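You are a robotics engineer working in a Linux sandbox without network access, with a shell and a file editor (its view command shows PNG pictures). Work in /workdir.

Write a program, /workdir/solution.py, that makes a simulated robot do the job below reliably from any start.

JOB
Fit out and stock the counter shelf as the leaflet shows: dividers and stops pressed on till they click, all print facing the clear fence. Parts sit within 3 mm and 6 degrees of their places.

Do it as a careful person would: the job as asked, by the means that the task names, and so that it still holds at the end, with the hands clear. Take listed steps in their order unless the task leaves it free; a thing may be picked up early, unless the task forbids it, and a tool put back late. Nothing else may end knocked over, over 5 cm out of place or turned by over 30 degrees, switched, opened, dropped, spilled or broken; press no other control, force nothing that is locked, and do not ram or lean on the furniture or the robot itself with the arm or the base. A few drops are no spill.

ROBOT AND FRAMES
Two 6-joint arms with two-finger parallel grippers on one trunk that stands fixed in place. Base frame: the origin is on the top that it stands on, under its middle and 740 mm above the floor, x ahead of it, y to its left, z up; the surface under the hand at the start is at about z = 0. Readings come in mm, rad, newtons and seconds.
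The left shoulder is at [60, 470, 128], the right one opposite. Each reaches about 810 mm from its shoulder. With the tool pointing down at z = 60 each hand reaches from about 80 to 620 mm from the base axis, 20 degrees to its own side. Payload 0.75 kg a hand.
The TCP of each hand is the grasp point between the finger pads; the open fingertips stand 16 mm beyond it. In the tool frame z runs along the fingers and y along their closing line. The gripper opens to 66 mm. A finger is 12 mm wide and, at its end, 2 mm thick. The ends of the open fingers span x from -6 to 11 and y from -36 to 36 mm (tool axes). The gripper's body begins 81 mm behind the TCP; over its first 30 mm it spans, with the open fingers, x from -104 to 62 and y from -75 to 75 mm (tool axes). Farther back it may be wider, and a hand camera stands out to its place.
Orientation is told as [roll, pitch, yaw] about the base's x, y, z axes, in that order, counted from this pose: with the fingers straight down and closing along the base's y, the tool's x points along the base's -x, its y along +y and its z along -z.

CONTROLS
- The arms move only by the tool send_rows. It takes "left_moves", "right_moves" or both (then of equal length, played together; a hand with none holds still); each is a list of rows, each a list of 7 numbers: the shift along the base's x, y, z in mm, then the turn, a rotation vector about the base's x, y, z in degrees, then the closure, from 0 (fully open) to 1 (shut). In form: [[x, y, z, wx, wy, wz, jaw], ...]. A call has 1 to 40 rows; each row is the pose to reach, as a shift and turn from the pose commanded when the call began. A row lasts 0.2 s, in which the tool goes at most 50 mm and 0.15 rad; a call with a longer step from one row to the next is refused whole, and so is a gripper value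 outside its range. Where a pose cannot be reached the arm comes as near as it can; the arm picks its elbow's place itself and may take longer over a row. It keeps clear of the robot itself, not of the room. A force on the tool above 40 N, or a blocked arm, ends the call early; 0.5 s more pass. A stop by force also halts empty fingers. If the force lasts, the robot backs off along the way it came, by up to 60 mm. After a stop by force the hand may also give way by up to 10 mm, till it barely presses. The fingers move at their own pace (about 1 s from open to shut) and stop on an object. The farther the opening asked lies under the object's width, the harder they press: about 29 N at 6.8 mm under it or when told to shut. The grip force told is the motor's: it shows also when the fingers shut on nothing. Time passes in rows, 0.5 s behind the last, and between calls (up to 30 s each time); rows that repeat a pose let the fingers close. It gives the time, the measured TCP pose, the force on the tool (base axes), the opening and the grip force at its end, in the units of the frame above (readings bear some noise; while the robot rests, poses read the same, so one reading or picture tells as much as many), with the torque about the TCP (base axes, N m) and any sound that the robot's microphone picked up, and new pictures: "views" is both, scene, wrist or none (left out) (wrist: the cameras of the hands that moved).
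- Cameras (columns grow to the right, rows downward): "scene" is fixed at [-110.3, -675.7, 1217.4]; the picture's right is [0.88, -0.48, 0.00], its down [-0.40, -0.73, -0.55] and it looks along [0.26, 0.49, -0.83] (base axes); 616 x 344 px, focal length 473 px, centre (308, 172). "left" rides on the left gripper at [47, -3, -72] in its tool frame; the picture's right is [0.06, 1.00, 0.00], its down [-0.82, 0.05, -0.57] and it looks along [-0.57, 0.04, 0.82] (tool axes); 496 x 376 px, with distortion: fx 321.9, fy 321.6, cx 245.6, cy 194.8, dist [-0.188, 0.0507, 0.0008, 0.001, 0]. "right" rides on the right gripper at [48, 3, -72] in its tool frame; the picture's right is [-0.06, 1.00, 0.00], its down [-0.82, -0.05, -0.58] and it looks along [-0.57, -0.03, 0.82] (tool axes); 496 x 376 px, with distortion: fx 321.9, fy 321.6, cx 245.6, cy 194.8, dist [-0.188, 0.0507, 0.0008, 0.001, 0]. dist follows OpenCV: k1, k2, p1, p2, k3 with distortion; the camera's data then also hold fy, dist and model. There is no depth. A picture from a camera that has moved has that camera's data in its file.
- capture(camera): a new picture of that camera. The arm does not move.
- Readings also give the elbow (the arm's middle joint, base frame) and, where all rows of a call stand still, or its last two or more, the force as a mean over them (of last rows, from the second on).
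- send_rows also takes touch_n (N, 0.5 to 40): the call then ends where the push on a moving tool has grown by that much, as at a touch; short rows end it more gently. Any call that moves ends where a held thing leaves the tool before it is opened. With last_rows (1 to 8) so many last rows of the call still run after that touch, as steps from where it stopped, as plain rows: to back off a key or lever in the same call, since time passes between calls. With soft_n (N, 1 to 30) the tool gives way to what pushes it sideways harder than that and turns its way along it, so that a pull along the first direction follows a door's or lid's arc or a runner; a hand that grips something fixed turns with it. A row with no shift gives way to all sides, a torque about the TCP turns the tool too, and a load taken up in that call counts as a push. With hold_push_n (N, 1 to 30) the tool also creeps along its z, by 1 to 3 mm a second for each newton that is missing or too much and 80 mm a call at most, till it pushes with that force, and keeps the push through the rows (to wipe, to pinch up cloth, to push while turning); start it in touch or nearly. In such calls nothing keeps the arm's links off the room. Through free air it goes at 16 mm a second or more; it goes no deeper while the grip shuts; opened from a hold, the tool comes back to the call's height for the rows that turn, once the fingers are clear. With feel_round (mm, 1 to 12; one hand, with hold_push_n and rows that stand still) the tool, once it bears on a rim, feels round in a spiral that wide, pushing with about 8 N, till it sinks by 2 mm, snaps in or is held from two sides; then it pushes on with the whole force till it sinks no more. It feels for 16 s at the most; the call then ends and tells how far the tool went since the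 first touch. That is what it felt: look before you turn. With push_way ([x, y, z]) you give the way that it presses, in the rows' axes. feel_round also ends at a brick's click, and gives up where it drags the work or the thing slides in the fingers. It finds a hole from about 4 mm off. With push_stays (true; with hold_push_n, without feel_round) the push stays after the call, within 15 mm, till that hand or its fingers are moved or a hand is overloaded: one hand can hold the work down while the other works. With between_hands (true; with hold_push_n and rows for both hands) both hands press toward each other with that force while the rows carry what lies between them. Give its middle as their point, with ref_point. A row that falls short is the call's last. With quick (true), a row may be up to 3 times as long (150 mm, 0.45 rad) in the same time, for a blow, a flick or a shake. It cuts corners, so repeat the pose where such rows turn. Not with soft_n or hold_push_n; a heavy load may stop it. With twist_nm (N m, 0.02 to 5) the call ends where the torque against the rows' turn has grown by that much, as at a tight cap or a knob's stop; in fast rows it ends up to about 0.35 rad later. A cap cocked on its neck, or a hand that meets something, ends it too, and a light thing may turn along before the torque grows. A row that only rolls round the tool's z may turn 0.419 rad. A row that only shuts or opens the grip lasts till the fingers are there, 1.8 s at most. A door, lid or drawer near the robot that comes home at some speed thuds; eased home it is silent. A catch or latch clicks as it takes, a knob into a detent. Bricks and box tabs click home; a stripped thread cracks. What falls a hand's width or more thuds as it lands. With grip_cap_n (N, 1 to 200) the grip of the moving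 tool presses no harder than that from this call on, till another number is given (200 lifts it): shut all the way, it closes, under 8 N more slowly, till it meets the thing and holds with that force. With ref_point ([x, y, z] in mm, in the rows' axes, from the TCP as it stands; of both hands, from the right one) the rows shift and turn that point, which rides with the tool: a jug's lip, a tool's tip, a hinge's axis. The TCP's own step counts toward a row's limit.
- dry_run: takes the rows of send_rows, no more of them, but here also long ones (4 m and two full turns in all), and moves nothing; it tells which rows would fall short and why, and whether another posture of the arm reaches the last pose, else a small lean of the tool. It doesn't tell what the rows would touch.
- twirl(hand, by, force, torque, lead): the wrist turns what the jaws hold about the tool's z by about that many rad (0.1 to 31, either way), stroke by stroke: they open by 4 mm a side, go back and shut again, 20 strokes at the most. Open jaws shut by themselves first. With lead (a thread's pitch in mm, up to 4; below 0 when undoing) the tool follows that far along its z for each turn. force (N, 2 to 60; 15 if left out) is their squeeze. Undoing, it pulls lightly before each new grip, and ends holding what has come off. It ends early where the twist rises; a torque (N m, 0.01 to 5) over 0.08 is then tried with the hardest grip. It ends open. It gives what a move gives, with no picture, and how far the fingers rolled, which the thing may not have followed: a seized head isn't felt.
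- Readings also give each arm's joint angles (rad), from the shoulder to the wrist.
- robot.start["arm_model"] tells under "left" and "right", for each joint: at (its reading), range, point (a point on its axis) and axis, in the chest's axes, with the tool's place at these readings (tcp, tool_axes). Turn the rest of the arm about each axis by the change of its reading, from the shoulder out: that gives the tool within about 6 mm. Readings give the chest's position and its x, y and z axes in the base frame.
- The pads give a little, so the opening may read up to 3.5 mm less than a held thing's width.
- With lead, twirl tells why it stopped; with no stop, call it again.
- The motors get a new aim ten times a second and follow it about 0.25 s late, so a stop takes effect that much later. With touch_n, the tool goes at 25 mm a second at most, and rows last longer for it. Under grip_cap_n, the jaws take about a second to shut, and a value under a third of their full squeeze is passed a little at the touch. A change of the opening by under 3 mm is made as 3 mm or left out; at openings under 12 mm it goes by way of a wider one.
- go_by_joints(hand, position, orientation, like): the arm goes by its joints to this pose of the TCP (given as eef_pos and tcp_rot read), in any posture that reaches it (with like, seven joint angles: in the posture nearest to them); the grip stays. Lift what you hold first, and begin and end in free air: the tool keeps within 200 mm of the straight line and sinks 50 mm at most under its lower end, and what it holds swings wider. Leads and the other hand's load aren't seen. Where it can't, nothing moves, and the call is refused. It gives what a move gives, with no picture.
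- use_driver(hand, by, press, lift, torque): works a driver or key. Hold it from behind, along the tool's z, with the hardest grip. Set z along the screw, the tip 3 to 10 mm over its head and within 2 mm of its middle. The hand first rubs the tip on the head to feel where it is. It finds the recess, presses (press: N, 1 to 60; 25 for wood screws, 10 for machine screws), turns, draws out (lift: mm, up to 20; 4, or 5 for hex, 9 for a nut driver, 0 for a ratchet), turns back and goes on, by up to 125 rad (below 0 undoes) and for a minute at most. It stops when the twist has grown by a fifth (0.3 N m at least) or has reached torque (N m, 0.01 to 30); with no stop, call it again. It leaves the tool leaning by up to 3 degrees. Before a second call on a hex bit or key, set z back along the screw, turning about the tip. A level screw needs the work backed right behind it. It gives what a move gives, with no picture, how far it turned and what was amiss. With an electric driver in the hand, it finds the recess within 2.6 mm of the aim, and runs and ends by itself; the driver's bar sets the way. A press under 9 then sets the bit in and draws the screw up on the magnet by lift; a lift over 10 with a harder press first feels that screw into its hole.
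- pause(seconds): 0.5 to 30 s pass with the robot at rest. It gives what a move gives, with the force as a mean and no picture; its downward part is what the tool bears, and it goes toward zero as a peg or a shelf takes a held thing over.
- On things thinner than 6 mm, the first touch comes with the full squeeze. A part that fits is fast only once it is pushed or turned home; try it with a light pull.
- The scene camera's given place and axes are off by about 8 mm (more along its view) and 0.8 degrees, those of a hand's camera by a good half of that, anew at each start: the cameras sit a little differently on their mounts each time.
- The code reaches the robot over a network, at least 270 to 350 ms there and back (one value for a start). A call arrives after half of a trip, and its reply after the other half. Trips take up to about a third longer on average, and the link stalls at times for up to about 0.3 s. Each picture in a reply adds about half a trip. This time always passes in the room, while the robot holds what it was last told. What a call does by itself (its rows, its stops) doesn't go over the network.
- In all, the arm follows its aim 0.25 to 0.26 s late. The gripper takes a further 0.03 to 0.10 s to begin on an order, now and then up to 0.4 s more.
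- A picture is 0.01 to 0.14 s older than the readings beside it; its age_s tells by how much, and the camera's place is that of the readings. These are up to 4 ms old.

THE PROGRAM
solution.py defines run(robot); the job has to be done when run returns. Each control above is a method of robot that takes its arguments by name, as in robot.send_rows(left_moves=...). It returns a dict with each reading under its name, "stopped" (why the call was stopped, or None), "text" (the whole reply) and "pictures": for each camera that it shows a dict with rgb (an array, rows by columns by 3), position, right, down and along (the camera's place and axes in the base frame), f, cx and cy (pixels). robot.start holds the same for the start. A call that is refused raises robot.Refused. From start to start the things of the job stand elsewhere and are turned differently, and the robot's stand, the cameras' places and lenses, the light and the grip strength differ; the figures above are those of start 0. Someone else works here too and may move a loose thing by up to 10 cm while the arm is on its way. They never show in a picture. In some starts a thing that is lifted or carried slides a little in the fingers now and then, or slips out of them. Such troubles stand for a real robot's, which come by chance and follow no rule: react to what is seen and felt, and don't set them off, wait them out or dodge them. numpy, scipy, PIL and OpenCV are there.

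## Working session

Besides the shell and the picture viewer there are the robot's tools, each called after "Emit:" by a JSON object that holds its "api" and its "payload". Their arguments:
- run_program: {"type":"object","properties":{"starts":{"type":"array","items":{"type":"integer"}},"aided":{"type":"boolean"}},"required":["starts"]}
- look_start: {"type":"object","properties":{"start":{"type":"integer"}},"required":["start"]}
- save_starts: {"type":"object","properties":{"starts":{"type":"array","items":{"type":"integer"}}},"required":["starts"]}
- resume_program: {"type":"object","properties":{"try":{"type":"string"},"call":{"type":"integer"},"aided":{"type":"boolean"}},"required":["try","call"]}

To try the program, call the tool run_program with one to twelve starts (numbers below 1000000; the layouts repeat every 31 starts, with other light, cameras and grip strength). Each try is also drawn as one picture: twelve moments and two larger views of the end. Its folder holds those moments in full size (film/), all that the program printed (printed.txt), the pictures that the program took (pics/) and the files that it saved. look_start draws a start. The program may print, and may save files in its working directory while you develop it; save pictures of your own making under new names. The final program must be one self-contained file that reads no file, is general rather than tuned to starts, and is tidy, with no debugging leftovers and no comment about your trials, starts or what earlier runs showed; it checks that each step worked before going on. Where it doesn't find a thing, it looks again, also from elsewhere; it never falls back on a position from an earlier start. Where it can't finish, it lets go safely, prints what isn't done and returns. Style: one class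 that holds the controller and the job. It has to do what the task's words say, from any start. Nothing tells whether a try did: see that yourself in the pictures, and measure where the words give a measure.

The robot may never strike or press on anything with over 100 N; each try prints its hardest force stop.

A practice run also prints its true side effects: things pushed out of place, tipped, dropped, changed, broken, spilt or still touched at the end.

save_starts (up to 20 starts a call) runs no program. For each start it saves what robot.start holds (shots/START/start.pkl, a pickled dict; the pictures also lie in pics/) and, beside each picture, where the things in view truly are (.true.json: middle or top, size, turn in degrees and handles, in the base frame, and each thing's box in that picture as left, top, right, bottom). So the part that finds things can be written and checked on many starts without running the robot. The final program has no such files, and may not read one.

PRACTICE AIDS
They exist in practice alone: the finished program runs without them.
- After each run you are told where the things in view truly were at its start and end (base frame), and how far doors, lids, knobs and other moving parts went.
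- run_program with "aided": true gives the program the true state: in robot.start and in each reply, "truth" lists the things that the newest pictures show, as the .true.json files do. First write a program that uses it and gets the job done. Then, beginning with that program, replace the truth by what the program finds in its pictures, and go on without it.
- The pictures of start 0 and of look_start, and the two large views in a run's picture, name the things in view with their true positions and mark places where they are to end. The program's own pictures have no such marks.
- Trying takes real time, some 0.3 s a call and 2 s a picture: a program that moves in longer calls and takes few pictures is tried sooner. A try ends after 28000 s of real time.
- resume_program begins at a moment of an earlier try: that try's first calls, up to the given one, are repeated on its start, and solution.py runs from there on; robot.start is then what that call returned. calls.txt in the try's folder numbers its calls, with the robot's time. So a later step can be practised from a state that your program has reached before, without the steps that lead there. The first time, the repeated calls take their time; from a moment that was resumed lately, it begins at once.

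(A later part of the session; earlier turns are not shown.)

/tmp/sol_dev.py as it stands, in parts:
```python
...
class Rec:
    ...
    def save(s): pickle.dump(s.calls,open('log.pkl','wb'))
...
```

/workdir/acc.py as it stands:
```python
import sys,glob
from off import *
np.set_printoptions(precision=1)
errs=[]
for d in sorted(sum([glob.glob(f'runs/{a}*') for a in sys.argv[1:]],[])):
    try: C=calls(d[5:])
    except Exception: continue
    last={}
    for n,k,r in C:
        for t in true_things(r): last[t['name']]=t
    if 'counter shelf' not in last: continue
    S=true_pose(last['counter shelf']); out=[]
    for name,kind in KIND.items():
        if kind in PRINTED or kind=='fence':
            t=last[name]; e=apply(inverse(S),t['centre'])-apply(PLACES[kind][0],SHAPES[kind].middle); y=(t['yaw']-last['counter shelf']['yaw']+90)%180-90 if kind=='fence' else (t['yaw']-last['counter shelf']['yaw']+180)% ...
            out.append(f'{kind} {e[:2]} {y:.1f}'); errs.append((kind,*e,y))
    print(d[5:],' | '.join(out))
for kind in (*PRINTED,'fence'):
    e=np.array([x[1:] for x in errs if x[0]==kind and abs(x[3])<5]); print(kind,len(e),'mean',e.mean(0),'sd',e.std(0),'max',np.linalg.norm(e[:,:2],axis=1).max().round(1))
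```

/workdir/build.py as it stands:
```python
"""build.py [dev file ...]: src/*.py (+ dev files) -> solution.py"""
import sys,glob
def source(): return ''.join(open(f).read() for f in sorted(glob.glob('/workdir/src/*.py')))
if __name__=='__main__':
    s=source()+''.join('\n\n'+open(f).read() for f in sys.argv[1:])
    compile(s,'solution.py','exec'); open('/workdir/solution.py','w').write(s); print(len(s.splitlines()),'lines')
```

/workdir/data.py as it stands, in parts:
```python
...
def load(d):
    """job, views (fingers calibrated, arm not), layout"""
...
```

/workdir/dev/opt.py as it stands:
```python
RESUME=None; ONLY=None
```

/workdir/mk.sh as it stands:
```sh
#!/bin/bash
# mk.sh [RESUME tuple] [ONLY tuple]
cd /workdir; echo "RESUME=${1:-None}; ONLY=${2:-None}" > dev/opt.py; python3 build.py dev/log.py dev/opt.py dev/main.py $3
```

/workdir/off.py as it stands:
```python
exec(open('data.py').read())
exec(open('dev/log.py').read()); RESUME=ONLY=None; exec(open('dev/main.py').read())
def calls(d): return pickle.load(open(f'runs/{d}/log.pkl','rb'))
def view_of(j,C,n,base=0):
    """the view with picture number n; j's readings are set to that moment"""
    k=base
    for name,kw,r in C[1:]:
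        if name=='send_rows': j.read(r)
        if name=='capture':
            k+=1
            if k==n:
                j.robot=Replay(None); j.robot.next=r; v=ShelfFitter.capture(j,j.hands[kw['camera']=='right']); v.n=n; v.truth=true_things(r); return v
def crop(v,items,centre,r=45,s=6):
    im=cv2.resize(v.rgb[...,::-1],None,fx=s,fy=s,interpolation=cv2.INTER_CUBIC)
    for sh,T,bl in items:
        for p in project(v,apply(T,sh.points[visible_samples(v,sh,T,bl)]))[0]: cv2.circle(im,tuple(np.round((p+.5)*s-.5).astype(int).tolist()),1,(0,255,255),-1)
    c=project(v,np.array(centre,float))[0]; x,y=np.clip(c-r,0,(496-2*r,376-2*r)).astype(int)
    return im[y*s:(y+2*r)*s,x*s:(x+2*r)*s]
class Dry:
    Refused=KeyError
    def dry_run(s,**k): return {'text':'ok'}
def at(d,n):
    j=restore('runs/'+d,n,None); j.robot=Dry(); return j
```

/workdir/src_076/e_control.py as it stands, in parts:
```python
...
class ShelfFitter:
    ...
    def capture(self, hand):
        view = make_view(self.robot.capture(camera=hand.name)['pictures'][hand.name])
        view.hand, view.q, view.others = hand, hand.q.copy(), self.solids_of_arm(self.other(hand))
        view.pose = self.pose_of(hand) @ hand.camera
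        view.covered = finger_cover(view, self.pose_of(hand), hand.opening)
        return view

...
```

View /workdir/m.png

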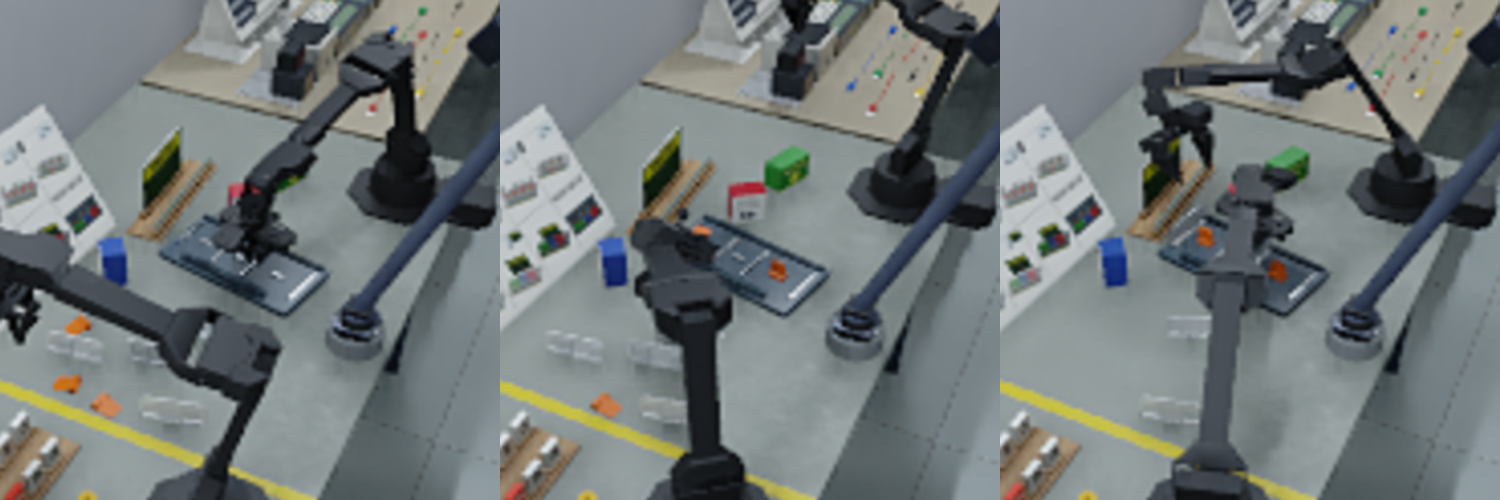

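```bash
cd /workdir && python3 - <<'E'
from PIL import Image, ImageDraw
import json,glob,numpy as np
caps=[float(l.split()[1]) for l in open('runs/076_start245/calls.txt') if 'capture' in l]
fs=[f for f in sorted(glob.glob('runs/076_start245/pics/*.json'),key=lambda f:int(f.split('/')[-1].split('_')[0])) if not f.split('/')[-1].startswith('000')]
print(len(caps),len(fs)); sel=[]
for t,f in zip(caps,fs):
    if 300<t<420:
        d=json.load(open(f)); print(f.split('/')[-1][:-5],t,np.round(d['position']),np.round(d['along'],2)); sel.append((t,f))
M=Image.new('RGB',(4*372,3*282))
for i,(t,f) in enumerate(sel[2:14]):
    im=Image.open(f[:-4]+'png').convert('RGB').resize((372,282)); ImageDraw.Draw(im).text((4,4),f'{t} '+f.split('/')[-1][:-5],fill='yellow'); M.paste(im,(372*(i%4),282*(i//4)))
M.save('m.png')
E
grep -n "SHELF_LEEWAY" src/*.py | head -3
```

```text
162 162
145_left 303.8 [218.  26. 232.] [ 0.14 -0.5  -0.85]
148_right 313.8 [ 271. -199.  269.] [-0.04  0.66 -0.75]
152_left 323.6 [367. 191. 314.] [-0.35 -0.76 -0.55]
156_right 339.0 [ 184. -290.  142.] [ 0.18  0.93 -0.33]
159_right 347.4 [ 177. -139.  146.] [ 0.22  0.51 -0.83]
161_right 349.7 [ 179. -138.  138.] [ 0.21  0.53 -0.82]
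183_right 377.8 [ 218. -143.  148.] [ 0.21  0.53 -0.82]
232_left 415.8 [419. 329. 129.] [-0.54 -0.24 -0.8 ]
235_left 418.1 [422. 328. 120.] [-0.53 -0.25 -0.81]
src/d_plan.py:38:SHELF_LEEWAY = 43.0
src/f_job.py:222:        spots = [origin @ shift(*apply(about('z', degrees), (part * SHELF_LEEWAY, 0, 0)))
```

View /workdir/m.png

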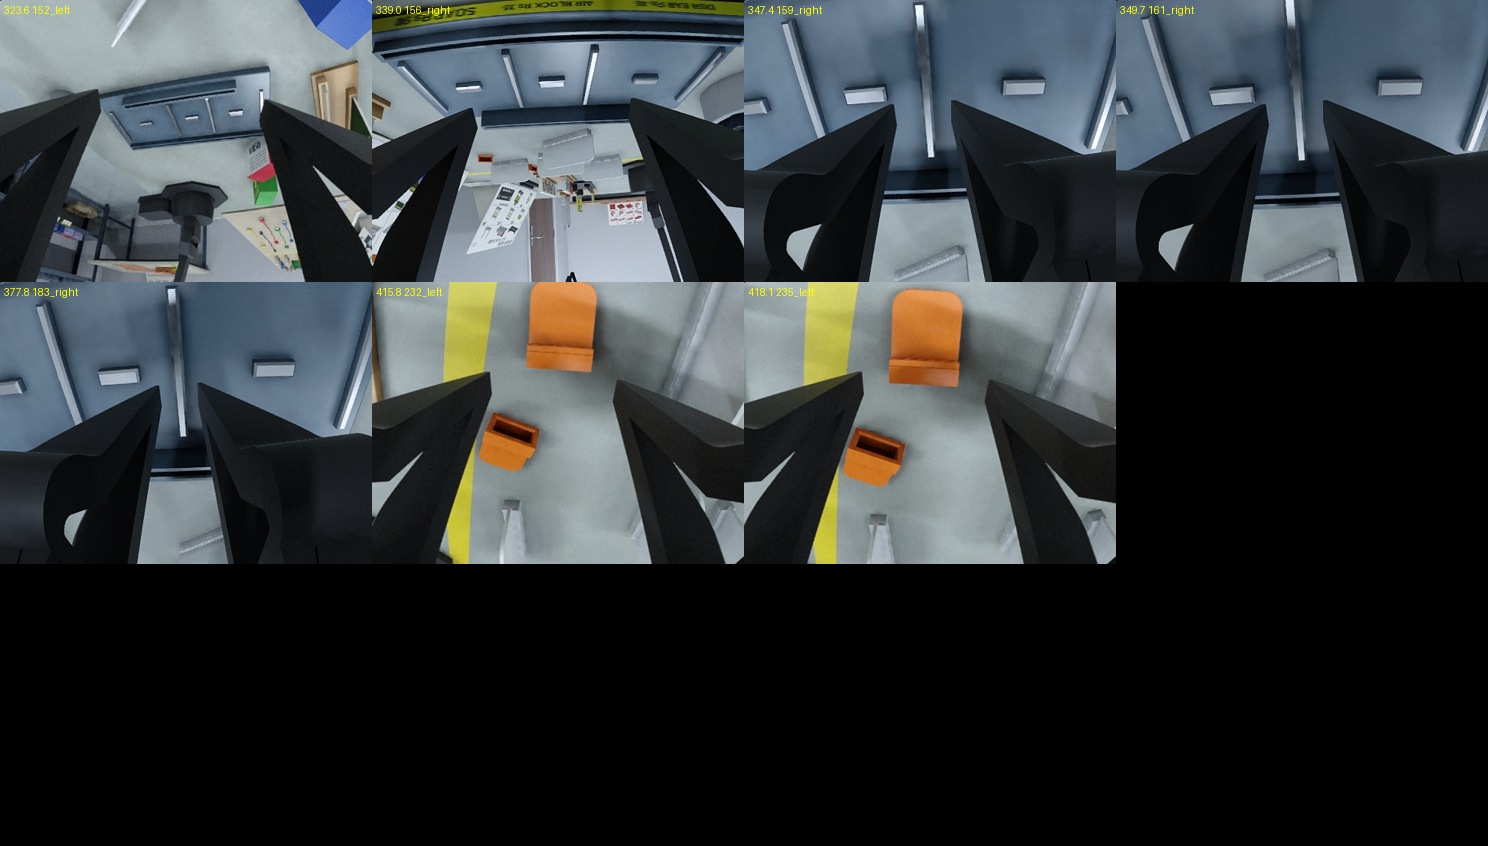

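```bash
cd /workdir && ./mk.sh && cat dig.sh && cat dev/log.py | head -120
```

```text
2665 lines
#!/bin/bash
# dig.sh RUN : digest
for d in /workdir/runs/$1*; do echo "## $(basename $d): $(grep -E '^plan' $d/say.txt | sed -E 's/plan\(([a-z]{2})[a-z]*\) -> way\(([0-9]+)\.[0-9] (.).*(meet|spot).*/\1:\3\2\4/; s/plan\(([a-z]{2})[a-z]*\) -> way\(([0-9]+)\.[0-9] (.).*/\1:\3\2/; s/meet/H/; s/spot/S/' | tr '\n' ' ')"
grep -E "TROUBLE|FAILED|END|Error|-> False|send .* False|hunt|DROP|pop" $d/say.txt | grep -v "search_again" | sed 's/^ *//; s/  */ /g; s/; the commanded pose is now the measured one//; s/np.float64//g; s/\.0,/,/g; s/\.0]/]/g' | cut -c1-${3:-150} | uniq | head -${2:-25}; done
import pickle, time
np.set_printoptions(precision=1,suppress=True,linewidth=200)
class Rec:
    """records all calls and replies"""
    def __init__(s,robot):
        s.r=robot; s.start=robot.start; s.Refused=robot.Refused; s.calls=[('start',{},robot.start)]; s.truth={}; s.npic=0
    def __getattr__(s,name):
        f=getattr(s.r,name)
        def g(**kw):
            r=f(**kw); s.calls.append((name,kw,r)); s.npic+=len(r.get('pictures') or {}); return r
        return g
    def save(s): pickle.dump(s.calls,open('log.pkl','wb'))
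def true_things(r):
    t=r.get('truth') or []
    return t if isinstance(t,list) else t['things']
LOGF=[None]
def say(*a):
    if LOGF[0] is None: LOGF[0]=open('say.txt','w')
    print(*a,file=LOGF[0],flush=True)
def save_state(j,name='state.pkl'):
    for v in j.views: v.slopes=v.tints=None
    pickle.dump({k:v for k,v in vars(j).items() if k not in('robot','reply')},open(name,'wb'))
def load_state(path,robot):
    j=ShelfFitter.__new__(ShelfFitter); vars(j).update(pickle.load(open(path,'rb'))); j.robot=robot; j.read(robot.start); return j
KIND={'counter shelf':'shelf','front fence':'fence','header board':'header','dish bar pack':'green','freshener pack':'blue','rose soap pack':'red','lane divider':'divider','back stop':'stop','panel holder':'holder'}
def true_pose(t):
    k=KIND.get(t['name']); c=t['centre']
    if k=='stop': return shift(*c)@about('z',t['yaw'])@about('x',t['tilt'])@shift(z=-21)
    return shift(c[0],c[1],t['foot_top_z'][0])@about('z',t['yaw']+(90 if k=='divider' else 0))
def layout(C):
    out=[]
    for n,k,r in C:
        for t in true_things(r):
            if not any(o['name']==t['name'] and norm(np.array(o['centre'])-t['centre'])<5 for o in out): out.append(t)
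    return out
def shot(view,name): cv2.imwrite(name+'.png',view.rgb[...,::-1])
```

Emit:
{"api": "run_program", "payload": {"starts": [243,242,246,251,252,253,254,255], "aided": true}}

```text
start 243: the program ran to its end; ended at 1394 s after 824 calls; force stops 0; side effects: none; picture: runs/077_start243/film.png
truly, at the start (base frame, mm): counter shelf middle [213.0, -37.0, 19.0], turned -69.0 degrees; front fence middle [417.0, -248.0, 25.0], turned -94.0 degrees; header board middle [465.0, -251.0, 76.0], turned -94.0 degrees; dish bar pack middle [285.0, -290.0, 34.0], turned -120.0 degrees; freshener pack middle [213.0, -451.0, 45.0], turned -105.0 degrees; rose soap pack middle [137.0, -267.0, 38.0], turned 174.0 degrees; lane divider middle [218.0, 159.0, 28.0], turned -82.0 degrees; lane divider middle [364.0, 202.0, 28.0], turned -56.0 degrees; lane divider middle [212.0, 211.0, 28.0], turned -89.0 degrees; lane divider middle [363.0, 310.0, 28.0], turned -89.0 degrees; back stop middle [431.0, -56.0, 6.0], turned -74.0 degrees; back stop middle [255.0, 358.0, 6.0], turned -59.0 degrees; back stop middle [412.0, 52.0, 6.0], turned 58.0 degrees; panel holder middle [441.0, -249.0, 13.0], turned -94.0 degrees; counter shelf leaflet middle [603.0, 70.0, 133.0], turned -90.0 degrees; figure three tile middle [345.0, 443.0, 35.0], turned -90.0 degrees
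truly, at the end (base frame, mm): counter shelf middle [213.0, -37.0, 19.0], turned -69.0 degrees; front fence middle [154.0, -61.0, 35.0], turned -69.0 degrees; header board middle [275.0, -13.0, 86.0], turned -69.0 degrees; dish bar pack middle [153.0, 23.0, 52.0], turned -68.0 degrees; freshener pack middle [187.0, -59.0, 63.0], turned -69.0 degrees; rose soap pack middle [214.0, -131.0, 56.0], turned -69.0 degrees; lane divider middle [204.0, -14.0, 46.0], turned -69.0 degrees; lane divider middle [165.0, 87.0, 46.0], turned -69.0 degrees; lane divider middle [261.0, -161.0, 46.0], turned -69.0 degrees; lane divider middle [229.0, -78.0, 46.0], turned -69.0 degrees; back stop middle [185.0, 36.0, 39.0], turned -68.0 degrees; back stop middle [217.0, -46.0, 39.0], turned -68.0 degrees; figure nine tile middle [345.0, 539.0, 35.0], turned -90.0 degrees; figure one tile middle [345.0, 491.0, 35.0], turned -90.0 degrees; figure five tile middle [275.0, 515.0, 35.0], turned -90.0 degrees; rupee tile middle [275.0, 563.0, 35.0], turned -90.0 degrees
The shelf is fitted out and stocked.

start 242: the program ran to its end; ended at 1497 s after 794 calls; force stops 0; side effects: none; picture: runs/077_start242/film.png
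truly, at the start (base frame, mm): counter shelf middle [310.0, -100.0, 19.0], turned -90.0 degrees; front fence middle [475.0, -332.0, 25.0], turned -92.0 degrees; header board middle [523.0, -334.0, 76.0], turned -92.0 degrees; dish bar pack middle [115.0, -185.0, 34.0], turned 62.0 degrees; freshener pack middle [167.0, -320.0, 45.0], turned 151.0 degrees; rose soap pack middle [336.0, -375.0, 38.0], turned 39.0 degrees; lane divider middle [386.0, 79.0, 28.0], turned -93.0 degrees; lane divider middle [183.0, 158.0, 28.0], turned -90.0 degrees; lane divider middle [350.0, 140.0, 28.0], turned -82.0 degrees; lane divider middle [224.0, 224.0, 28.0], turned -83.0 degrees; back stop middle [164.0, 286.0, 6.0], turned -92.0 degrees; back stop middle [142.0, -86.0, 6.0], turned -81.0 degrees; back stop middle [333.0, 315.0, 6.0], turned 13.0 degrees; figure three tile middle [395.0, 393.0, 35.0], turned -90.0 degrees; figure four tile middle [325.0, 417.0, 35.0], turned -90.0 degrees; counter shelf leaflet middle [634.0, 45.0, 133.0], turned -89.0 degrees
truly, at the end (base frame, mm): counter shelf middle [310.0, -100.0, 19.0], turned -90.0 degrees; front fence middle [246.0, -100.0, 35.0], turned -90.0 degrees; header board middle [376.0, -99.0, 86.0], turned -90.0 degrees; dish bar pack middle [277.0, -21.0, 52.0], turned -89.0 degrees; freshener pack middle [278.0, -110.0, 63.0], turned -90.0 degrees; rose soap pack middle [278.0, -188.0, 56.0], turned -90.0 degrees; lane divider middle [310.0, -144.0, 46.0], turned 90.0 degrees; lane divider middle [310.0, 33.0, 46.0], turned -90.0 degrees; lane divider middle [310.0, -233.0, 46.0], turned -90.0 degrees; lane divider middle [310.0, -76.0, 46.0], turned 90.0 degrees; back stop middle [311.0, -21.0, 39.0], turned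 -90.0 degrees; rupee tile middle [325.0, 513.0, 35.0], turned -90.0 degrees; figure five tile middle [325.0, 465.0, 35.0], turned -90.0 degrees; figure nine tile middle [395.0, 489.0, 35.0], turned -90.0 degrees; figure holder middle [360.0, 465.0, 8.0], turned -90.0 degrees; panel holder middle [498.0, -333.0, 13.0], turned -92.0 degrees
Trouble: the right hand has not got through.
The shelf is fitted out and stocked.

start 246: the program ran to its end; ended at 1513 s after 887 calls; force stops 0; side effects: none; picture: runs/077_start246/film.png
truly, at the start (base frame, mm): counter shelf middle [255.0, 9.0, 19.0], turned 75.0 degrees; front fence middle [402.0, -154.0, 25.0], turned -90.0 degrees; header board middle [450.0, -154.0, 76.0], turned -90.0 degrees; dish bar pack middle [1.0, -147.0, 34.0], turned 22.0 degrees; freshener pack middle [298.0, -330.0, 45.0], turned -107.0 degrees; rose soap pack middle [254.0, -230.0, 38.0], turned 71.0 degrees; lane divider middle [266.0, 255.0, 28.0], turned -90.0 degrees; lane divider middle [133.0, 281.0, 28.0], turned -84.0 degrees; lane divider middle [279.0, 334.0, 28.0], turned -104.0 degrees; lane divider middle [308.0, 404.0, 28.0], turned -87.0 degrees; back stop middle [176.0, 227.0, 6.0], turned -169.0 degrees; back stop middle [215.0, 398.0, 6.0], turned 81.0 degrees; back stop middle [478.0, 386.0, 6.0], turned -136.0 degrees; figure three tile middle [345.0, 543.0, 35.0], turned -90.0 degrees; figure four tile middle [275.0, 567.0, 35.0], turned -90.0 degrees; figure one tile middle [345.0, 591.0, 35.0], turned -90.0 degrees
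truly, at the end (base frame, mm): counter shelf middle [255.0, 9.0, 19.0], turned 75.0 degrees; front fence middle [316.0, -7.0, 35.0], turned -105.0 degrees; header board middle [192.0, 27.0, 86.0], turned 75.0 degrees; dish bar pack middle [266.0, -75.0, 52.0], turned 75.0 degrees; freshener pack middle [289.0, 10.0, 63.0], turned 75.0 degrees; rose soap pack middle [311.0, 87.0, 56.0], turned 74.0 degrees; lane divider middle [220.0, -119.0, 46.0], turned -105.0 degrees; lane divider middle [249.0, -14.0, 46.0], turned 75.0 degrees; lane divider middle [290.0, 137.0, 46.0], turned -105.0 degrees; lane divider middle [267.0, 52.0, 46.0], turned 75.0 degrees; back stop middle [278.0, 95.0, 39.0], turned 74.0 degrees; back stop middle [257.0, 19.0, 39.0], turned 74.0 degrees; back stop middle [233.0, -67.0, 39.0], turned 76.0 degrees; figure three tile middle [345.0, 543.0, 35.0], turned -90.0 degrees; figure four tile middle [275.0, 567.0, 35.0], turned -90.0 degrees; figure one tile middle [345.0, 591.0, 35.0], turned -90.0 degrees
Trouble: the fence was not lifted.
Trouble: the left hand has not got through.
Trouble: the green does not sit right.
The shelf is fitted out and stocked.

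start 251: the program ran to its end; ended at 1437 s after 803 calls; force stops 0; side effects: none; picture: runs/077_start251/film.png
truly, at the start (base frame, mm): counter shelf middle [215.0, -2.0, 19.0], turned 106.0 degrees; front fence middle [463.0, -202.0, 25.0], turned -91.0 degrees; header board middle [511.0, -204.0, 76.0], turned -91.0 degrees; dish bar pack middle [350.0, -260.0, 34.0], turned -67.0 degrees; freshener pack middle [232.0, -332.0, 45.0], turned 79.0 degrees; rose soap pack middle [144.0, -255.0, 38.0], turned -106.0 degrees; lane divider middle [201.0, 193.0, 28.0], turned -79.0 degrees; lane divider middle [352.0, 216.0, 28.0], turned -110.0 degrees; lane divider middle [171.0, 242.0, 28.0], turned -98.0 degrees; lane divider middle [232.0, 335.0, 28.0], turned -77.0 degrees; back stop middle [442.0, 329.0, 6.0], turned -147.0 degrees; back stop middle [420.0, 90.0, 6.0], turned 14.0 degrees; back stop middle [405.0, -67.0, 6.0], turned -159.0 degrees; panel holder middle [487.0, -203.0, 13.0], turned -91.0 degrees; counter shelf leaflet middle [648.0, 138.0, 133.0], turned -89.0 degrees; figure three tile middle [395.0, 493.0, 35.0], turned -90.0 degrees
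truly, at the end (base frame, mm): counter shelf middle [215.0, -2.0, 19.0], turned 106.0 degrees; front fence middle [277.0, 15.0, 35.0], turned -74.0 degrees; header board middle [152.0, -20.0, 86.0], turned 106.0 degrees; dish bar pack middle [268.0, -68.0, 52.0], turned 105.0 degrees; freshener pack middle [244.0, 15.0, 63.0], turned 105.0 degrees; rose soap pack middle [223.0, 92.0, 56.0], turned 105.0 degrees; lane divider middle [251.0, -130.0, 46.0], turned 106.0 degrees; lane divider middle [179.0, 126.0, 46.0], turned -74.0 degrees; lane divider middle [203.0, 41.0, 46.0], turned -74.0 degrees; lane divider middle [222.0, -25.0, 46.0], turned 106.0 degrees; back stop middle [236.0, -78.0, 39.0], turned 106.0 degrees; back stop middle [212.0, 8.0, 39.0], turned 106.0 degrees; back stop middle [190.0, 83.0, 39.0], turned -74.0 degrees; figure four tile middle [325.0, 517.0, 35.0], turned -90.0 degrees; figure five tile middle [325.0, 565.0, 35.0], turned -90.0 degrees; figure three tile middle [395.0, 493.0, 35.0], turned -90.0 degrees
The shelf is fitted out and stocked.

start 252: the program ran to its end; ended at 1408 s after 719 calls; force stops 0; side effects: none; picture: runs/077_start252/film.png
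truly, at the start (base frame, mm): counter shelf middle [260.0, 0.0, 19.0], turned -90.0 degrees; front fence middle [414.0, -216.0, 25.0], turned -90.0 degrees; header board middle [462.0, -216.0, 76.0], turned -90.0 degrees; dish bar pack middle [346.0, -312.0, 34.0], turned 113.0 degrees; freshener pack middle [116.0, -179.0, 45.0], turned 161.0 degrees; rose soap pack middle [304.0, -202.0, 38.0], turned -175.0 degrees; lane divider middle [161.0, 215.0, 28.0], turned -88.0 degrees; lane divider middle [244.0, 253.0, 28.0], turned -92.0 degrees; lane divider middle [242.0, 304.0, 28.0], turned -96.0 degrees; lane divider middle [247.0, 383.0, 28.0], turned -81.0 degrees; back stop middle [470.0, 159.0, 6.0], turned 87.0 degrees; back stop middle [97.0, 264.0, 6.0], turned 84.0 degrees; back stop middle [385.0, 183.0, 6.0], turned -145.0 degrees; panel holder middle [438.0, -216.0, 13.0], turned -90.0 degrees; counter shelf leaflet middle [612.0, 118.0, 133.0], turned -91.0 degrees; figure three tile middle [345.0, 493.0, 35.0], turned -90.0 degrees
truly, at the end (base frame, mm): counter shelf middle [260.0, 0.0, 19.0], turned -90.0 degrees; front fence middle [196.0, 0.0, 35.0], turned 90.0 degrees; header board middle [326.0, 0.0, 86.0], turned -90.0 degrees; dish bar pack middle [227.0, 77.0, 52.0], turned -90.0 degrees; freshener pack middle [228.0, -8.0, 63.0], turned -90.0 degrees; rose soap pack middle [227.0, -89.0, 56.0], turned -91.0 degrees; lane divider middle [260.0, -44.0, 46.0], turned -90.0 degrees; lane divider middle [260.0, -133.0, 46.0], turned 90.0 degrees; lane divider middle [260.0, 133.0, 46.0], turned 90.0 degrees; lane divider middle [260.0, 24.0, 46.0], turned -90.0 degrees; back stop middle [261.0, 79.0, 39.0], turned -90.0 degrees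; figure three tile middle [345.0, 493.0, 35.0], turned -90.0 degrees; figure four tile middle [275.0, 517.0, 35.0], turned -90.0 degrees; figure five tile middle [275.0, 565.0, 35.0], turned -90.0 degrees; rupee tile middle [275.0, 613.0, 35.0], turned -90.0 degrees; figure holder middle [310.0, 565.0, 8.0], turned -90.0 degrees
The shelf is fitted out and stocked.

start 253: the program ran to its end; ended at 1471 s after 824 calls; force stops 0; side effects: none; picture: runs/077_start253/film.png
truly, at the start (base frame, mm): counter shelf middle [217.0, -178.0, 19.0], turned -144.0 degrees; front fence middle [427.0, -311.0, 25.0], turned -92.0 degrees; header board middle [475.0, -313.0, 76.0], turned -92.0 degrees; dish bar pack middle [341.0, -405.0, 34.0], turned 71.0 degrees; freshener pack middle [201.0, -405.0, 45.0], turned 14.0 degrees; rose soap pack middle [337.0, -614.0, 38.0], turned -142.0 degrees; lane divider middle [294.0, 8.0, 28.0], turned -88.0 degrees; lane divider middle [286.0, 48.0, 28.0], turned -96.0 degrees; lane divider middle [283.0, 102.0, 28.0], turned -92.0 degrees; lane divider middle [228.0, 145.0, 28.0], turned -104.0 degrees; back stop middle [426.0, 180.0, 6.0], turned -30.0 degrees; back stop middle [437.0, -95.0, 6.0], turned 40.0 degrees; back stop middle [424.0, 78.0, 6.0], turned -90.0 degrees; panel holder middle [451.0, -312.0, 13.0], turned -92.0 degrees; figure three tile middle [395.0, 293.0, 35.0], turned -90.0 degrees; figure four tile middle [325.0, 317.0, 35.0], turned -90.0 degrees
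truly, at the end (base frame, mm): counter shelf middle [217.0, -178.0, 19.0], turned -144.0 degrees; front fence middle [179.0, -126.0, 35.0], turned 36.0 degrees; header board middle [256.0, -231.0, 86.0], turned -144.0 degrees; dish bar pack middle [261.0, -105.0, 52.0], turned -143.0 degrees; freshener pack middle [190.0, -157.0, 63.0], turned -144.0 degrees; rose soap pack middle [126.0, -203.0, 56.0], turned -144.0 degrees; lane divider middle [110.0, -256.0, 46.0], turned 36.0 degrees; lane divider middle [181.0, -204.0, 46.0], turned 36.0 degrees; lane divider middle [237.0, -164.0, 46.0], turned 36.0 degrees; lane divider middle [324.0, -100.0, 46.0], turned 36.0 degrees; back stop middle [209.0, -185.0, 39.0], turned -144.0 degrees; figure seven tile middle [395.0, 437.0, 35.0], turned -90.0 degrees; rupee tile middle [325.0, 413.0, 35.0], turned -90.0 degrees; figure nine tile middle [395.0, 389.0, 35.0], turned -90.0 degrees; figure five tile middle [325.0, 365.0, 35.0], turned -90.0 degrees; sign foot middle [305.0, 620.0, 20.0], turned -90.0 degrees
Trouble: the green is not where it was.
The shelf is fitted out and stocked.

start 254: the program ran to its end; ended at 1414 s after 808 calls; force stops 0; side effects: none; picture: runs/077_start254/film.png
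truly, at the start (base frame, mm): counter shelf middle [260.0, -7.0, 19.0], turned -99.0 degrees; front fence middle [455.0, -212.0, 25.0], turned -95.0 degrees; header board middle [503.0, -216.0, 76.0], turned -95.0 degrees; dish bar pack middle [328.0, -413.0, 34.0], turned 95.0 degrees; freshener pack middle [352.0, -230.0, 45.0], turned -136.0 degrees; rose soap pack middle [142.0, -312.0, 38.0], turned 10.0 degrees; lane divider middle [326.0, 195.0, 28.0], turned -90.0 degrees; lane divider middle [239.0, 240.0, 28.0], turned -99.0 degrees; lane divider middle [312.0, 299.0, 28.0], turned -93.0 degrees; lane divider middle [311.0, 352.0, 28.0], turned -92.0 degrees; back stop middle [506.0, 95.0, 6.0], turned -14.0 degrees; back stop middle [198.0, 391.0, 6.0], turned 61.0 degrees; back stop middle [437.0, 85.0, 6.0], turned 156.0 degrees; panel holder middle [479.0, -214.0, 13.0], turned -95.0 degrees; counter shelf leaflet middle [669.0, 182.0, 133.0], turned -91.0 degrees; figure three tile middle [395.0, 493.0, 35.0], turned -90.0 degrees
truly, at the end (base frame, mm): counter shelf middle [260.0, -7.0, 19.0], turned -99.0 degrees; front fence middle [197.0, 2.0, 35.0], turned -99.0 degrees; header board middle [325.0, -17.0, 86.0], turned -99.0 degrees; dish bar pack middle [240.0, 77.0, 52.0], turned -99.0 degrees; freshener pack middle [227.0, -13.0, 63.0], turned -98.0 degrees; rose soap pack middle [214.0, -89.0, 56.0], turned -99.0 degrees; lane divider middle [239.0, -138.0, 46.0], turned -99.0 degrees; lane divider middle [253.0, -51.0, 46.0], turned 81.0 degrees; lane divider middle [281.0, 124.0, 46.0], turned 81.0 degrees; lane divider middle [264.0, 17.0, 46.0], turned 81.0 degrees; back stop middle [273.0, 71.0, 39.0], turned 81.0 degrees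; back stop middle [259.0, -17.0, 39.0], turned -98.0 degrees; back stop middle [247.0, -95.0, 39.0], turned -99.0 degrees; figure four tile middle [325.0, 517.0, 35.0], turned -90.0 degrees; figure one tile middle [395.0, 541.0, 35.0], turned -90.0 degrees; figure holder middle [360.0, 565.0, 8.0], turned -90.0 degrees
Trouble: the red does not sit right.
The shelf is fitted out and stocked.

start 255: the program ran to its end; ended at 1385 s after 777 calls; force stops 0; side effects: none; picture: runs/077_start255/film.png
truly, at the start (base frame, mm): counter shelf middle [310.0, -100.0, 19.0], turned -90.0 degrees; front fence middle [465.0, -324.0, 25.0], turned -95.0 degrees; header board middle [513.0, -328.0, 76.0], turned -95.0 degrees; dish bar pack middle [375.0, -359.0, 34.0], turned -73.0 degrees; freshener pack middle [178.0, -310.0, 45.0], turned 70.0 degrees; rose soap pack middle [262.0, -442.0, 38.0], turned -105.0 degrees; lane divider middle [368.0, 105.0, 28.0], turned -95.0 degrees; lane divider middle [227.0, 128.0, 28.0], turned -94.0 degrees; lane divider middle [415.0, 224.0, 28.0], turned -123.0 degrees; lane divider middle [152.0, 237.0, 28.0], turned -62.0 degrees; back stop middle [251.0, 352.0, 6.0], turned 130.0 degrees; back stop middle [500.0, 107.0, 6.0], turned -54.0 degrees; back stop middle [468.0, -32.0, 6.0], turned -163.0 degrees; panel holder middle [489.0, -326.0, 13.0], turned -95.0 degrees; figure three tile middle [395.0, 393.0, 35.0], turned -90.0 degrees; figure four tile middle [325.0, 417.0, 35.0], turned -90.0 degrees
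truly, at the end (base frame, mm): counter shelf middle [310.0, -100.0, 19.0], turned -90.0 degrees; front fence middle [246.0, -100.0, 35.0], turned -90.0 degrees; header board middle [376.0, -99.0, 86.0], turned -90.0 degrees; dish bar pack middle [278.0, -22.0, 52.0], turned -90.0 degrees; freshener pack middle [278.0, -109.0, 63.0], turned -90.0 degrees; rose soap pack middle [279.0, -188.0, 56.0], turned -90.0 degrees; lane divider middle [310.0, -144.0, 46.0], turned 90.0 degrees; lane divider middle [310.0, -233.0, 46.0], turned 90.0 degrees; lane divider middle [310.0, 33.0, 46.0], turned 90.0 degrees; lane divider middle [310.0, -76.0, 46.0], turned 90.0 degrees; back stop middle [311.0, -110.0, 39.0], turned -90.0 degrees; back stop middle [311.0, -188.0, 39.0], turned -89.0 degrees; rupee tile middle [325.0, 513.0, 35.0], turned -90.0 degrees; figure five tile middle [325.0, 465.0, 35.0], turned -90.0 degrees; figure nine tile middle [395.0, 489.0, 35.0], turned -90.0 degrees; figure seven tile middle [395.0, 537.0, 35.0], turned -90.0 degrees
The shelf is fitted out and stocked.
```

```bash
cd /workdir && ./dig.sh 077 12 170; python3 acc.py 077; grep -n -B22 -A6 "does not sit right" runs/077_start254/say.txt | cut -c1-220 | head -60
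```

```text
## 077_start242: st:l8H st:l8H st:r14H st:r8H di:r18 di:l20H di:l5 di:l0 fe:r10 bl:r0 re:r0 gr:r3 he:r0 
send right False stopped in row 19 (right hand): the held thing left the tool None [0.3 0.2 1. ] #209
TROUBLE the right hand has not got through
hunt hunt62.pkl stop [315.3 -80.8 0. ] 11s [([304, -112, 30], 87, (0.75), 465), ([304, -112, 30], 87, (0.75), 465), ([304, -112, 30], 87, (0.75), 466)] TRUE [([311, -188,
enter(right [ 89 -33 18] 0) -> False
END {} 795 167 1496.9 472 MB
## 077_start243: st:r8H st:l8H st:l9H di:l0 di:l8S di:r0 di:l8S di:r0 di:l0 fe:r10 gr:r2 bl:r0 re:r0 he:r0 
enter(right [ 0 67 18] 0) -> False
END {} 825 163 1394.3 477 MB
## 077_start246: st:l8H st:l9H st:l8H di:l20H di:l0 di:l0 di:l0 fe:r10 fe:l10 bl:r0 re:r3 gr:r22S gr:l0 gr:l5 gr:r0 he:r10 
send right False stopped in row 6 (right hand): the held thing left the tool None [ 0. -0.8 -2. ] #472
TROUBLE the fence was not lifted
hunt hunt100.pkl fence [ 414.6 -152.5 0. ] 17s [([545, -251, 53], 100, (0.04), 346), ([446, -275, 2], 90, (0.03), 130)] TRUE [([402, -154, 25], 0)]
send left False None None [-2. 5.3 -5.9] OOR #760
TROUBLE the left hand has not got through
sits_right(green [-79 -32 18] ) -> False [2.5 2. 0.5] true [-76.9 -29.9 52. ] yaw 0 tilt 0
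TROUBLE the green does not sit right
END {} 888 175 1513.2 474 MB
## 077_start251: st:r8H st:l8H st:l8H di:l0 di:l8S di:r0 di:l0 di:l0 fe:r10 gr:r0 bl:r0 re:r0 he:r18 
enter(right [-133 0 18] 0) -> False
push_home(right [ 0 67 18] ) -> False
enter(right [ 0 67 18] 1) -> False
END {} 804 169 1437.3 476 MB
## 077_start252: st:l8H st:l8H st:l12H di:l20H di:l0 di:l0 di:l0 fe:r10 gr:r0 re:r0 bl:r0 he:r0 
enter(right [-79 1 18] 0) -> False
END {} 720 160 1407.3 475 MB
## 077_start253: st:l8H st:l8H st:l10H di:r0 di:r0 di:l8S di:r0 di:l3 fe:r10 gr:r0 gr:r0 bl:r0 re:r0 he:r0 
refit green v105r 0.37/70 [ 7.9 -3.2 0.9] [ 0. -0.1 0.7] FAILED
TROUBLE the green is not where it was
register(view106 shelf) -> False 0.75/42
register(view107 shelf) -> False 0.64/38
hunt hunt106.pkl green [ 342.6 -406.1 0. ] 16s [([335, -458, 36], 0, (0.68), 581), ([335, -458, 36], 0, (0.68), 581), ([328, -478, 36], 0, (0.4), 512)] TRUE [([334, -458,
enter(right [ 0 67 18] 0) -> False
enter(right [ 0 67 18] 1) -> False
END {} 825 164 1470.7 473 MB
## 077_start254: st:l8H st:l8H st:l8H di:l8S di:r0 di:l0 di:l0 di:l0 fe:r10 gr:r0 bl:r0 re:r0 re:r0 he:r0 
enter(right [ 10 -33 18] 0) -> False
enter(right [ 89 -32 18] 0) -> False
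sits_right(red [ 89 -32 18] ) -> False [ 2.2 -1.2 0.3] true [ 91.1 -32.1 56. ] yaw 0 tilt 0
TROUBLE the red does not sit right
END {} 809 168 1414.3 474 MB
## 077_start255: st:l8H st:l8H st:r8H di:l8S di:r0 di:l8S di:r0 di:l3 di:l0 fe:r10 gr:r0 bl:r0 re:r0 he:r0 
enter(left [-79 1 18] 0) -> False
END {} 778 159 1384.6 475 MB
077_start242 fence [0.  0.1] 0.0 | header [-1.  -0.8] 0.0 | green [-0.4 -0.5] 1.0 | blue [0.  0.5] 0.0 | red [-0.7  0.5] 0.0
077_start243 fence [1.3 0.4] 0.0 | header [-0.2 -0.3] 0.0 | green [ 1.1 -2. ] 1.0 | blue [1.2 0.3] 0.0 | red [-0.6 -0.3] 0.0
077_start246 fence [0.3 1. ] 0.0 | header [ 1.1 -1.3] 0.0 | green [0.3 0.1] 0.0 | blue [-0.2 -0.1] 0.0 | red [ 1.1 -1.4] -1.0
077_start251 fence [-0.7 -0.2] 0.0 | header [ 0.1 -1.3] 0.0 | green [ 0.5 -0.3] -1.0 | blue [-1.7 -0.1] -1.0 | red [-0.5 -1.1] -1.0
077_start252 fence [-0.   0.1] 0.0 | header [ 0.  -0.8] 0.0 | green [ 1.6 -0.5] 0.0 | blue [-2.   0.5] 0.0 | red [ 0.3 -0.5] -1.0
077_start253 fence [ 0.2 -0.3] 0.0 | header [-0.4 -1. ] 0.0 | green [ 0.1 -0.7] 1.0 | blue [-0.5 -0.4] 0.0 | red [-0.4 -0.8] 0.0
077_start254 fence [1.  0.5] 0.0 | header [-0.3 -1. ] 0.0 | green [-1.2 -0.4] 0.0 | blue [1.1 0.8] 1.0 | red [-0.5 -0.1] 0.0
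077_start255 fence [0.  0.1] 0.0 | header [-1.  -0.8] 0.0 | green [0.6 0.5] 0.0 | blue [-1.   0.5] 0.0 | red [-0.7  1.5] 0.0
green 8 mean [ 0.3 -0.5  0.1  0.2] sd [0.8 0.7 0.  0.7] max 2.3
blue 8 mean [-0.4  0.3  0.1  0. ] sd [1.1 0.4 0.  0.5] max 2.1
red 8 mean [-0.2 -0.3  0.6 -0.4] sd [0.6 0.9 0.  0.5] max 1.8
header 8 mean [-0.2 -0.9  0.5  0. ] sd [0.6 0.3 0.  0. ] max 1.7
fence 8 mean [ 0.2  0.2 -0.   0. ] sd [0.6 0.4 0.  0. ] max 1.3
343-  register(view135 shelf) -> True 0.74/955
344-  refit red v136r 0.85/182 [ 0.2  1.6 -0.2] [ 4.1 -0.6  0.1] 
345-  measure view135 [ 86.  -31.4  72.4] [-0.1  4.5  0.6] true [ 85.9 -30.9  72. ] yaw 1 tilt 5
346-    glide 1 [ 0.8 -0.8 15. ] yaw -0.25 F [-1.9 -4.  -2.6]
347-    settle 1 [-0.2 -0.1 14.6] yaw 0.17 F [-0.6 -3.5 -2.3]
348-    glide 1 [-3.   0.7 10.9] yaw -0.14 F [ 0.4 -0.3  6.6]
349-    press (7, 0) [-2.7  0.7 10.9] yaw -0.19 F [ 0.  -0.1  3.2]
350-    press (7, 2) [-0.8 -0.  10.5] yaw -0.44 F [-0.4 -3.1  5.4]
351-    press (7, 3.5) [0.6 1.7 6.3] yaw -0.42 F [-0.3  0.8 -0.1]
352-  enter(right [ 89 -32  18] 0) -> True
353-    glide 1 [-0.8 -0.6  1.3] yaw -0.07 F [ 0.7 -0.1  4.2]
354-    refit shelf v138r 0.75/177 [ 0.4 -0.6 -0.4] [-0.4  0.3 -0. ] 
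355-    register(view137 shelf) -> True 0.76/946
356-    refit red v138r 0.88/133 [-0.   0.3  0.1] [ 0.8  0.1 -0.1] 
357-    measure view137 [ 87.1 -33.5  56.4] [-0.2  1.3 -0.2] true [ 87.2 -32.8  56. ] yaw 0 tilt 1
358-    settle 4 [ 0.6 -0.4  0.1] yaw -0.01 F [0.  3.6 9. ]
359-  push_home(right [ 89 -32  18] ) -> True
360-    register(view139 shelf) -> True 0.76/937
361-    register(view140 shelf) -> True 0.66/205
362-    refit red v139l 0.77/165 [-0.8 -1.6  0.3] [ 0.1  0.3 -0.2] 
363-    print red 0.26
364-  sits_right(red [ 89 -32  18] ) -> False [ 2.2 -1.2  0.3] true [ 91.1 -32.1  56. ] yaw 0 tilt 0
365:  TROUBLE the red does not sit right
366-recover() #712 t1207 r765
367-== red #712
368-plan(red) -> way(0.0 rightg(x0 c0.0) > rightg(x0 c0.0))
369-pick_up(right red g(x0 c0.0)) #714 t1207 r767
370-  refit red v141r 0.95/93 [-0.3 -1.   0.7] [ 0.3 -0.2  0.5] 
371-  refit red v142r 0.87/99 [-0.5  0.2  0.1] [-0.1  0.1 -0.1] 
```

```bash
cd /workdir && cp final_076.py solution.py && python3 - <<'E'
from PIL import Image, ImageDraw
import json,glob,numpy as np
R='runs/076_start243'
L=[l.split() for l in open(R+'/calls.txt')]
caps=[(int(l[0]),float(l[1])) for l in L if 'capture' in l]
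fs=[f for f in sorted(glob.glob(R+'/pics/*.json'),key=lambda f:int(f.split('/')[-1].split('_')[0])) if not f.split('/')[-1].startswith('000')]
for (n,t),f in zip(caps,fs):
    if 850<t<1350:
        d=json.load(open(f)); print(n,f.split('/')[-1][:-5],t,np.round(d['position']).astype(int),end=' | ')
E
```

```text
450 500_right 883.8 [ 423 -326  173] | 452 503_right 886.1 [ 421 -328  166] | 455 506_right 889.6 [ 422 -323  167] | 457 508_right 892.0 [ 423 -316  166] | 466 517_right 913.6 [ 426 -163  163] | 468 519_right 916.1 [ 419 -175  157] | 470 521_right 918.3 [ 418 -181  156] | 478 530_right 935.8 [ 189 -124  218] | 481 533_left 944.2 [308  70 215] | 484 536_left 950.9 [374 134 173] | 485 537_right 951.4 [ 185 -133  168] | 497 549_left 970.7 [374 134 170] | 498 550_right 971.2 [ 184 -131  147] | 502 554_left 977.7 [374 134 170] | 503 555_right 978.2 [ 184 -135  185] | 571 624_right 1019.1 [ 513 -477  177] | 604 658_right 1037.3 [ 244 -349  171] | 609 663_right 1043.2 [ 248 -345  152] | 616 670_right 1055.9 [175 -44 207] | 620 674_left 1066.0 [305 152 154] | 621 675_right 1066.5 [174 -46 166] | 627 681_left 1077.0 [304 153 152] | 628 682_right 1077.5 [172 -42 145] | 632 686_left 1084.7 [304 153 151] | 633 687_right 1085.2 [173 -40 186] | 637 692_right 1099.8 [ 400 -518  184] | 677 732_right 1119.6 [ 195 -491  201] | 681 736_right 1124.3 [ 196 -490  183] | 687 742_right 1136.6 [ 200 -103  241] | 691 746_left 1147.4 [405 134 158] | 692 747_right 1147.9 [ 196 -107  195] | 698 754_left 1157.9 [406 133 159] | 699 755_right 1158.5 [ 195 -105  176] | 703 759_left 1165.6 [406 132 159] | 704 760_right 1166.1 [ 195 -105  215] | 707 763_left 1176.3 [186  19 182] | 727 783_right 1197.1 [ 176 -274  180] | 730 786_right 1201.9 [ 170 -334  227] | 732 788_right 1207.2 [ 259 -156  277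] | 735 792_right 1218.4 [  94 -194  240] | 737 794_right 1236.2 [ 268 -504  165] | 739 796_right 1246.1 [ 195 -146  169] | 775 832_right 1265.3 [ 120 -317  193] | 779 836_right 1269.9 [ 120 -317  178] | 786 844_right 1284.5 [ 226 -175  224] | 791 849_left 1296.7 [435  59 155] | 792 850_right 1297.1 [ 224 -179  180] | 804 862_left 1314.3 [436  58 154] | 805 863_right 1314.8 [ 224 -177  161] | 809 867_left 1321.5 [436  58 154] | 810 868_right 1322.0 [ 224 -178  200] | 813 871_left 1330.9 [302 158 184] | 815 873_left 1334.2 [299  42 236] | 
```

```bash
cd /workdir && python3 - <<'E'
from PIL import Image, ImageDraw
R='runs/076_start243/pics/'
names='500_right 503_right 506_right 508_right 517_right 521_right 783_right 786_right'.split()
M=Image.new('RGB',(4*372,2*282))
for i,n in enumerate(names):
    im=Image.open(R+n+'.png').convert('RGB').resize((372,282)); ImageDraw.Draw(im).text((4,4),n,fill='yellow'); M.paste(im,(372*(i%4),282*(i//4)))
M.save('m.png')
E
sed -n 448,480p runs/076_start243/calls.txt | awk '{printf "%s:%s:%s  ",$1,$2,substr($4,1,4)}'
```

```text
448:876.2:send  449:883.5:send  450:883.8:capt  451:885.8:send  452:886.1:capt  453:888.1:send  454:889.3:send  455:889.6:capt  456:891.7:send  457:892.0:capt  458:894.5:send  459:896.0:send  460:897.1:send  461:898.6:send  462:900.0:send  463:901.1:send  464:903.0:send  465:913.3:send  466:913.6:capt  467:915.7:send  468:916.1:capt  469:918.0:send  470:918.3:capt  471:920.8:send  472:922.1:send  473:923.5:send  474:924.8:send  475:926.9:send  476:928.7:send  477:935.4:send  478:935.8:capt  479:942.0:send  480:943.9:send  
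```

View /workdir/m.png

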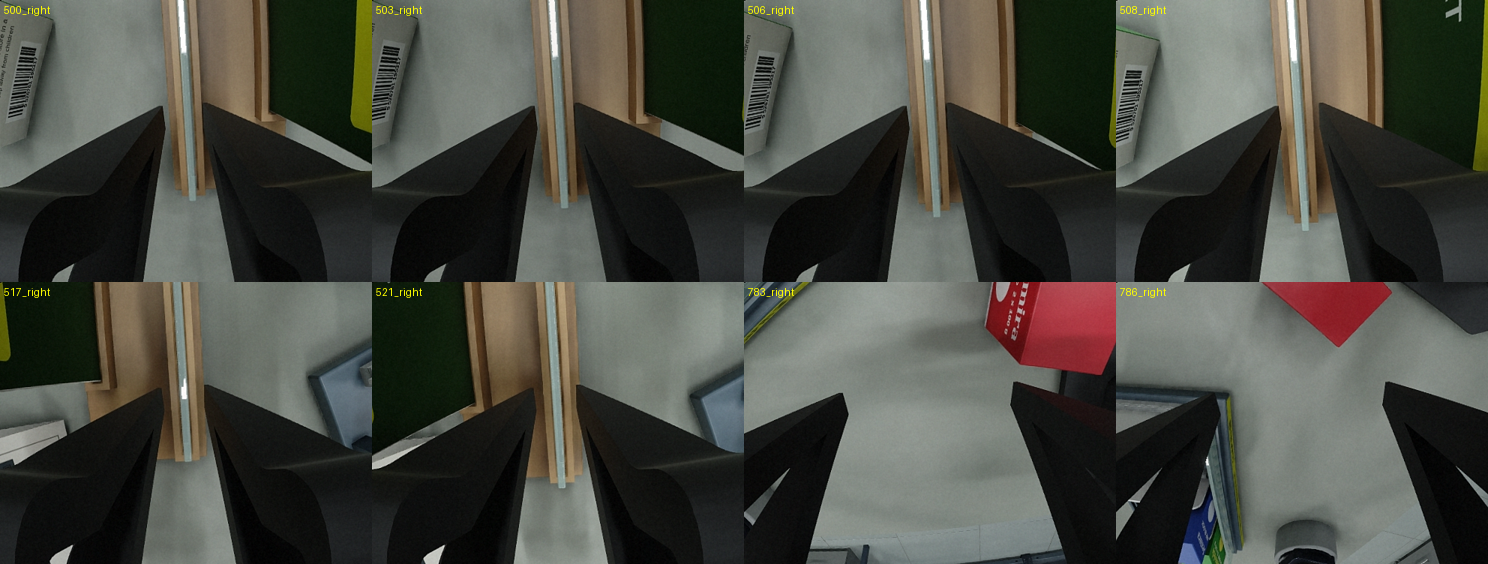

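```bash
cd /workdir && cat > solution.py <<'E'
def run(robot):
    s=robot.start
    print(s['stopped'], s['right_eef_pos'], s['right_tcp_rot'], s['right_opening'], s['right_contact_force'], s['text'][:200])
    robot.capture(camera='right')
E
```

```text
(no output)
```

Emit:
{"api": "resume_program", "payload": {"try": "076_start243", "call": 461, "aided": true}}

```text
start 243: the program ran to its end; ended at 899 s after 1 calls; force stops 1, the hardest at 42 N; side effects: ln header is still touched; picture: runs/078_start243/film.png
truly, at the start (base frame, mm): counter shelf middle [213.0, -37.0, 19.0], turned -69.0 degrees; front fence middle [417.0, -248.0, 25.0], turned -94.0 degrees; header board middle [465.0, -251.0, 76.0], turned -94.0 degrees; dish bar pack middle [285.0, -290.0, 34.0], turned -120.0 degrees; freshener pack middle [213.0, -451.0, 45.0], turned -105.0 degrees; rose soap pack middle [137.0, -267.0, 38.0], turned 174.0 degrees; lane divider middle [218.0, 159.0, 28.0], turned -82.0 degrees; lane divider middle [364.0, 202.0, 28.0], turned -56.0 degrees; lane divider middle [212.0, 211.0, 28.0], turned -89.0 degrees; lane divider middle [363.0, 310.0, 28.0], turned -89.0 degrees; back stop middle [431.0, -56.0, 6.0], turned -74.0 degrees; back stop middle [255.0, 358.0, 6.0], turned -59.0 degrees; back stop middle [412.0, 52.0, 6.0], turned 58.0 degrees; panel holder middle [441.0, -249.0, 13.0], turned -94.0 degrees; counter shelf leaflet middle [603.0, 70.0, 133.0], turned -90.0 degrees; figure three tile middle [345.0, 443.0, 35.0], turned -90.0 degrees
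truly, at the end (base frame, mm): counter shelf middle [213.0, -37.0, 19.0], turned -69.0 degrees; front fence middle [417.0, -248.0, 25.0], turned -94.0 degrees; header board middle [468.0, -251.0, 75.0], turned -94.0 degrees; dish bar pack middle [285.0, -290.0, 34.0], turned -120.0 degrees; freshener pack middle [213.0, -451.0, 45.0], turned -105.0 degrees; rose soap pack middle [137.0, -267.0, 38.0], turned 174.0 degrees; lane divider middle [204.0, -14.0, 46.0], turned -69.0 degrees; lane divider middle [165.0, 87.0, 46.0], turned -68.0 degrees; lane divider middle [261.0, -161.0, 46.0], turned -69.0 degrees; lane divider middle [229.0, -78.0, 46.0], turned -68.0 degrees; back stop middle [185.0, 36.0, 39.0], turned -68.0 degrees; back stop middle [217.0, -46.0, 39.0], turned -69.0 degrees; back stop middle [246.0, -119.0, 39.0], turned -70.0 degrees; panel holder middle [441.0, -249.0, 13.0], turned -94.0 degrees; figure nine tile middle [345.0, 539.0, 35.0], turned -90.0 degrees; figure one tile middle [345.0, 491.0, 35.0], turned -90.0 degrees
None [429.0, -327.5, 72.8] [0.049, 0.441, -1.726] 0.0 [-2.1, 0.1, 3.4] t: 898.6
left_eef_pos: [317.0, 520.2, 344.2]
left_tcp_rot: [-0.026, 0.068, -0.014]
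left_contact_force: [1.0, 0.2, 0.7]
left_mean force: [1.05, 0.47, 1.15]
left_moment: [-0.04, 0.07, -0.03]
left_openin
```

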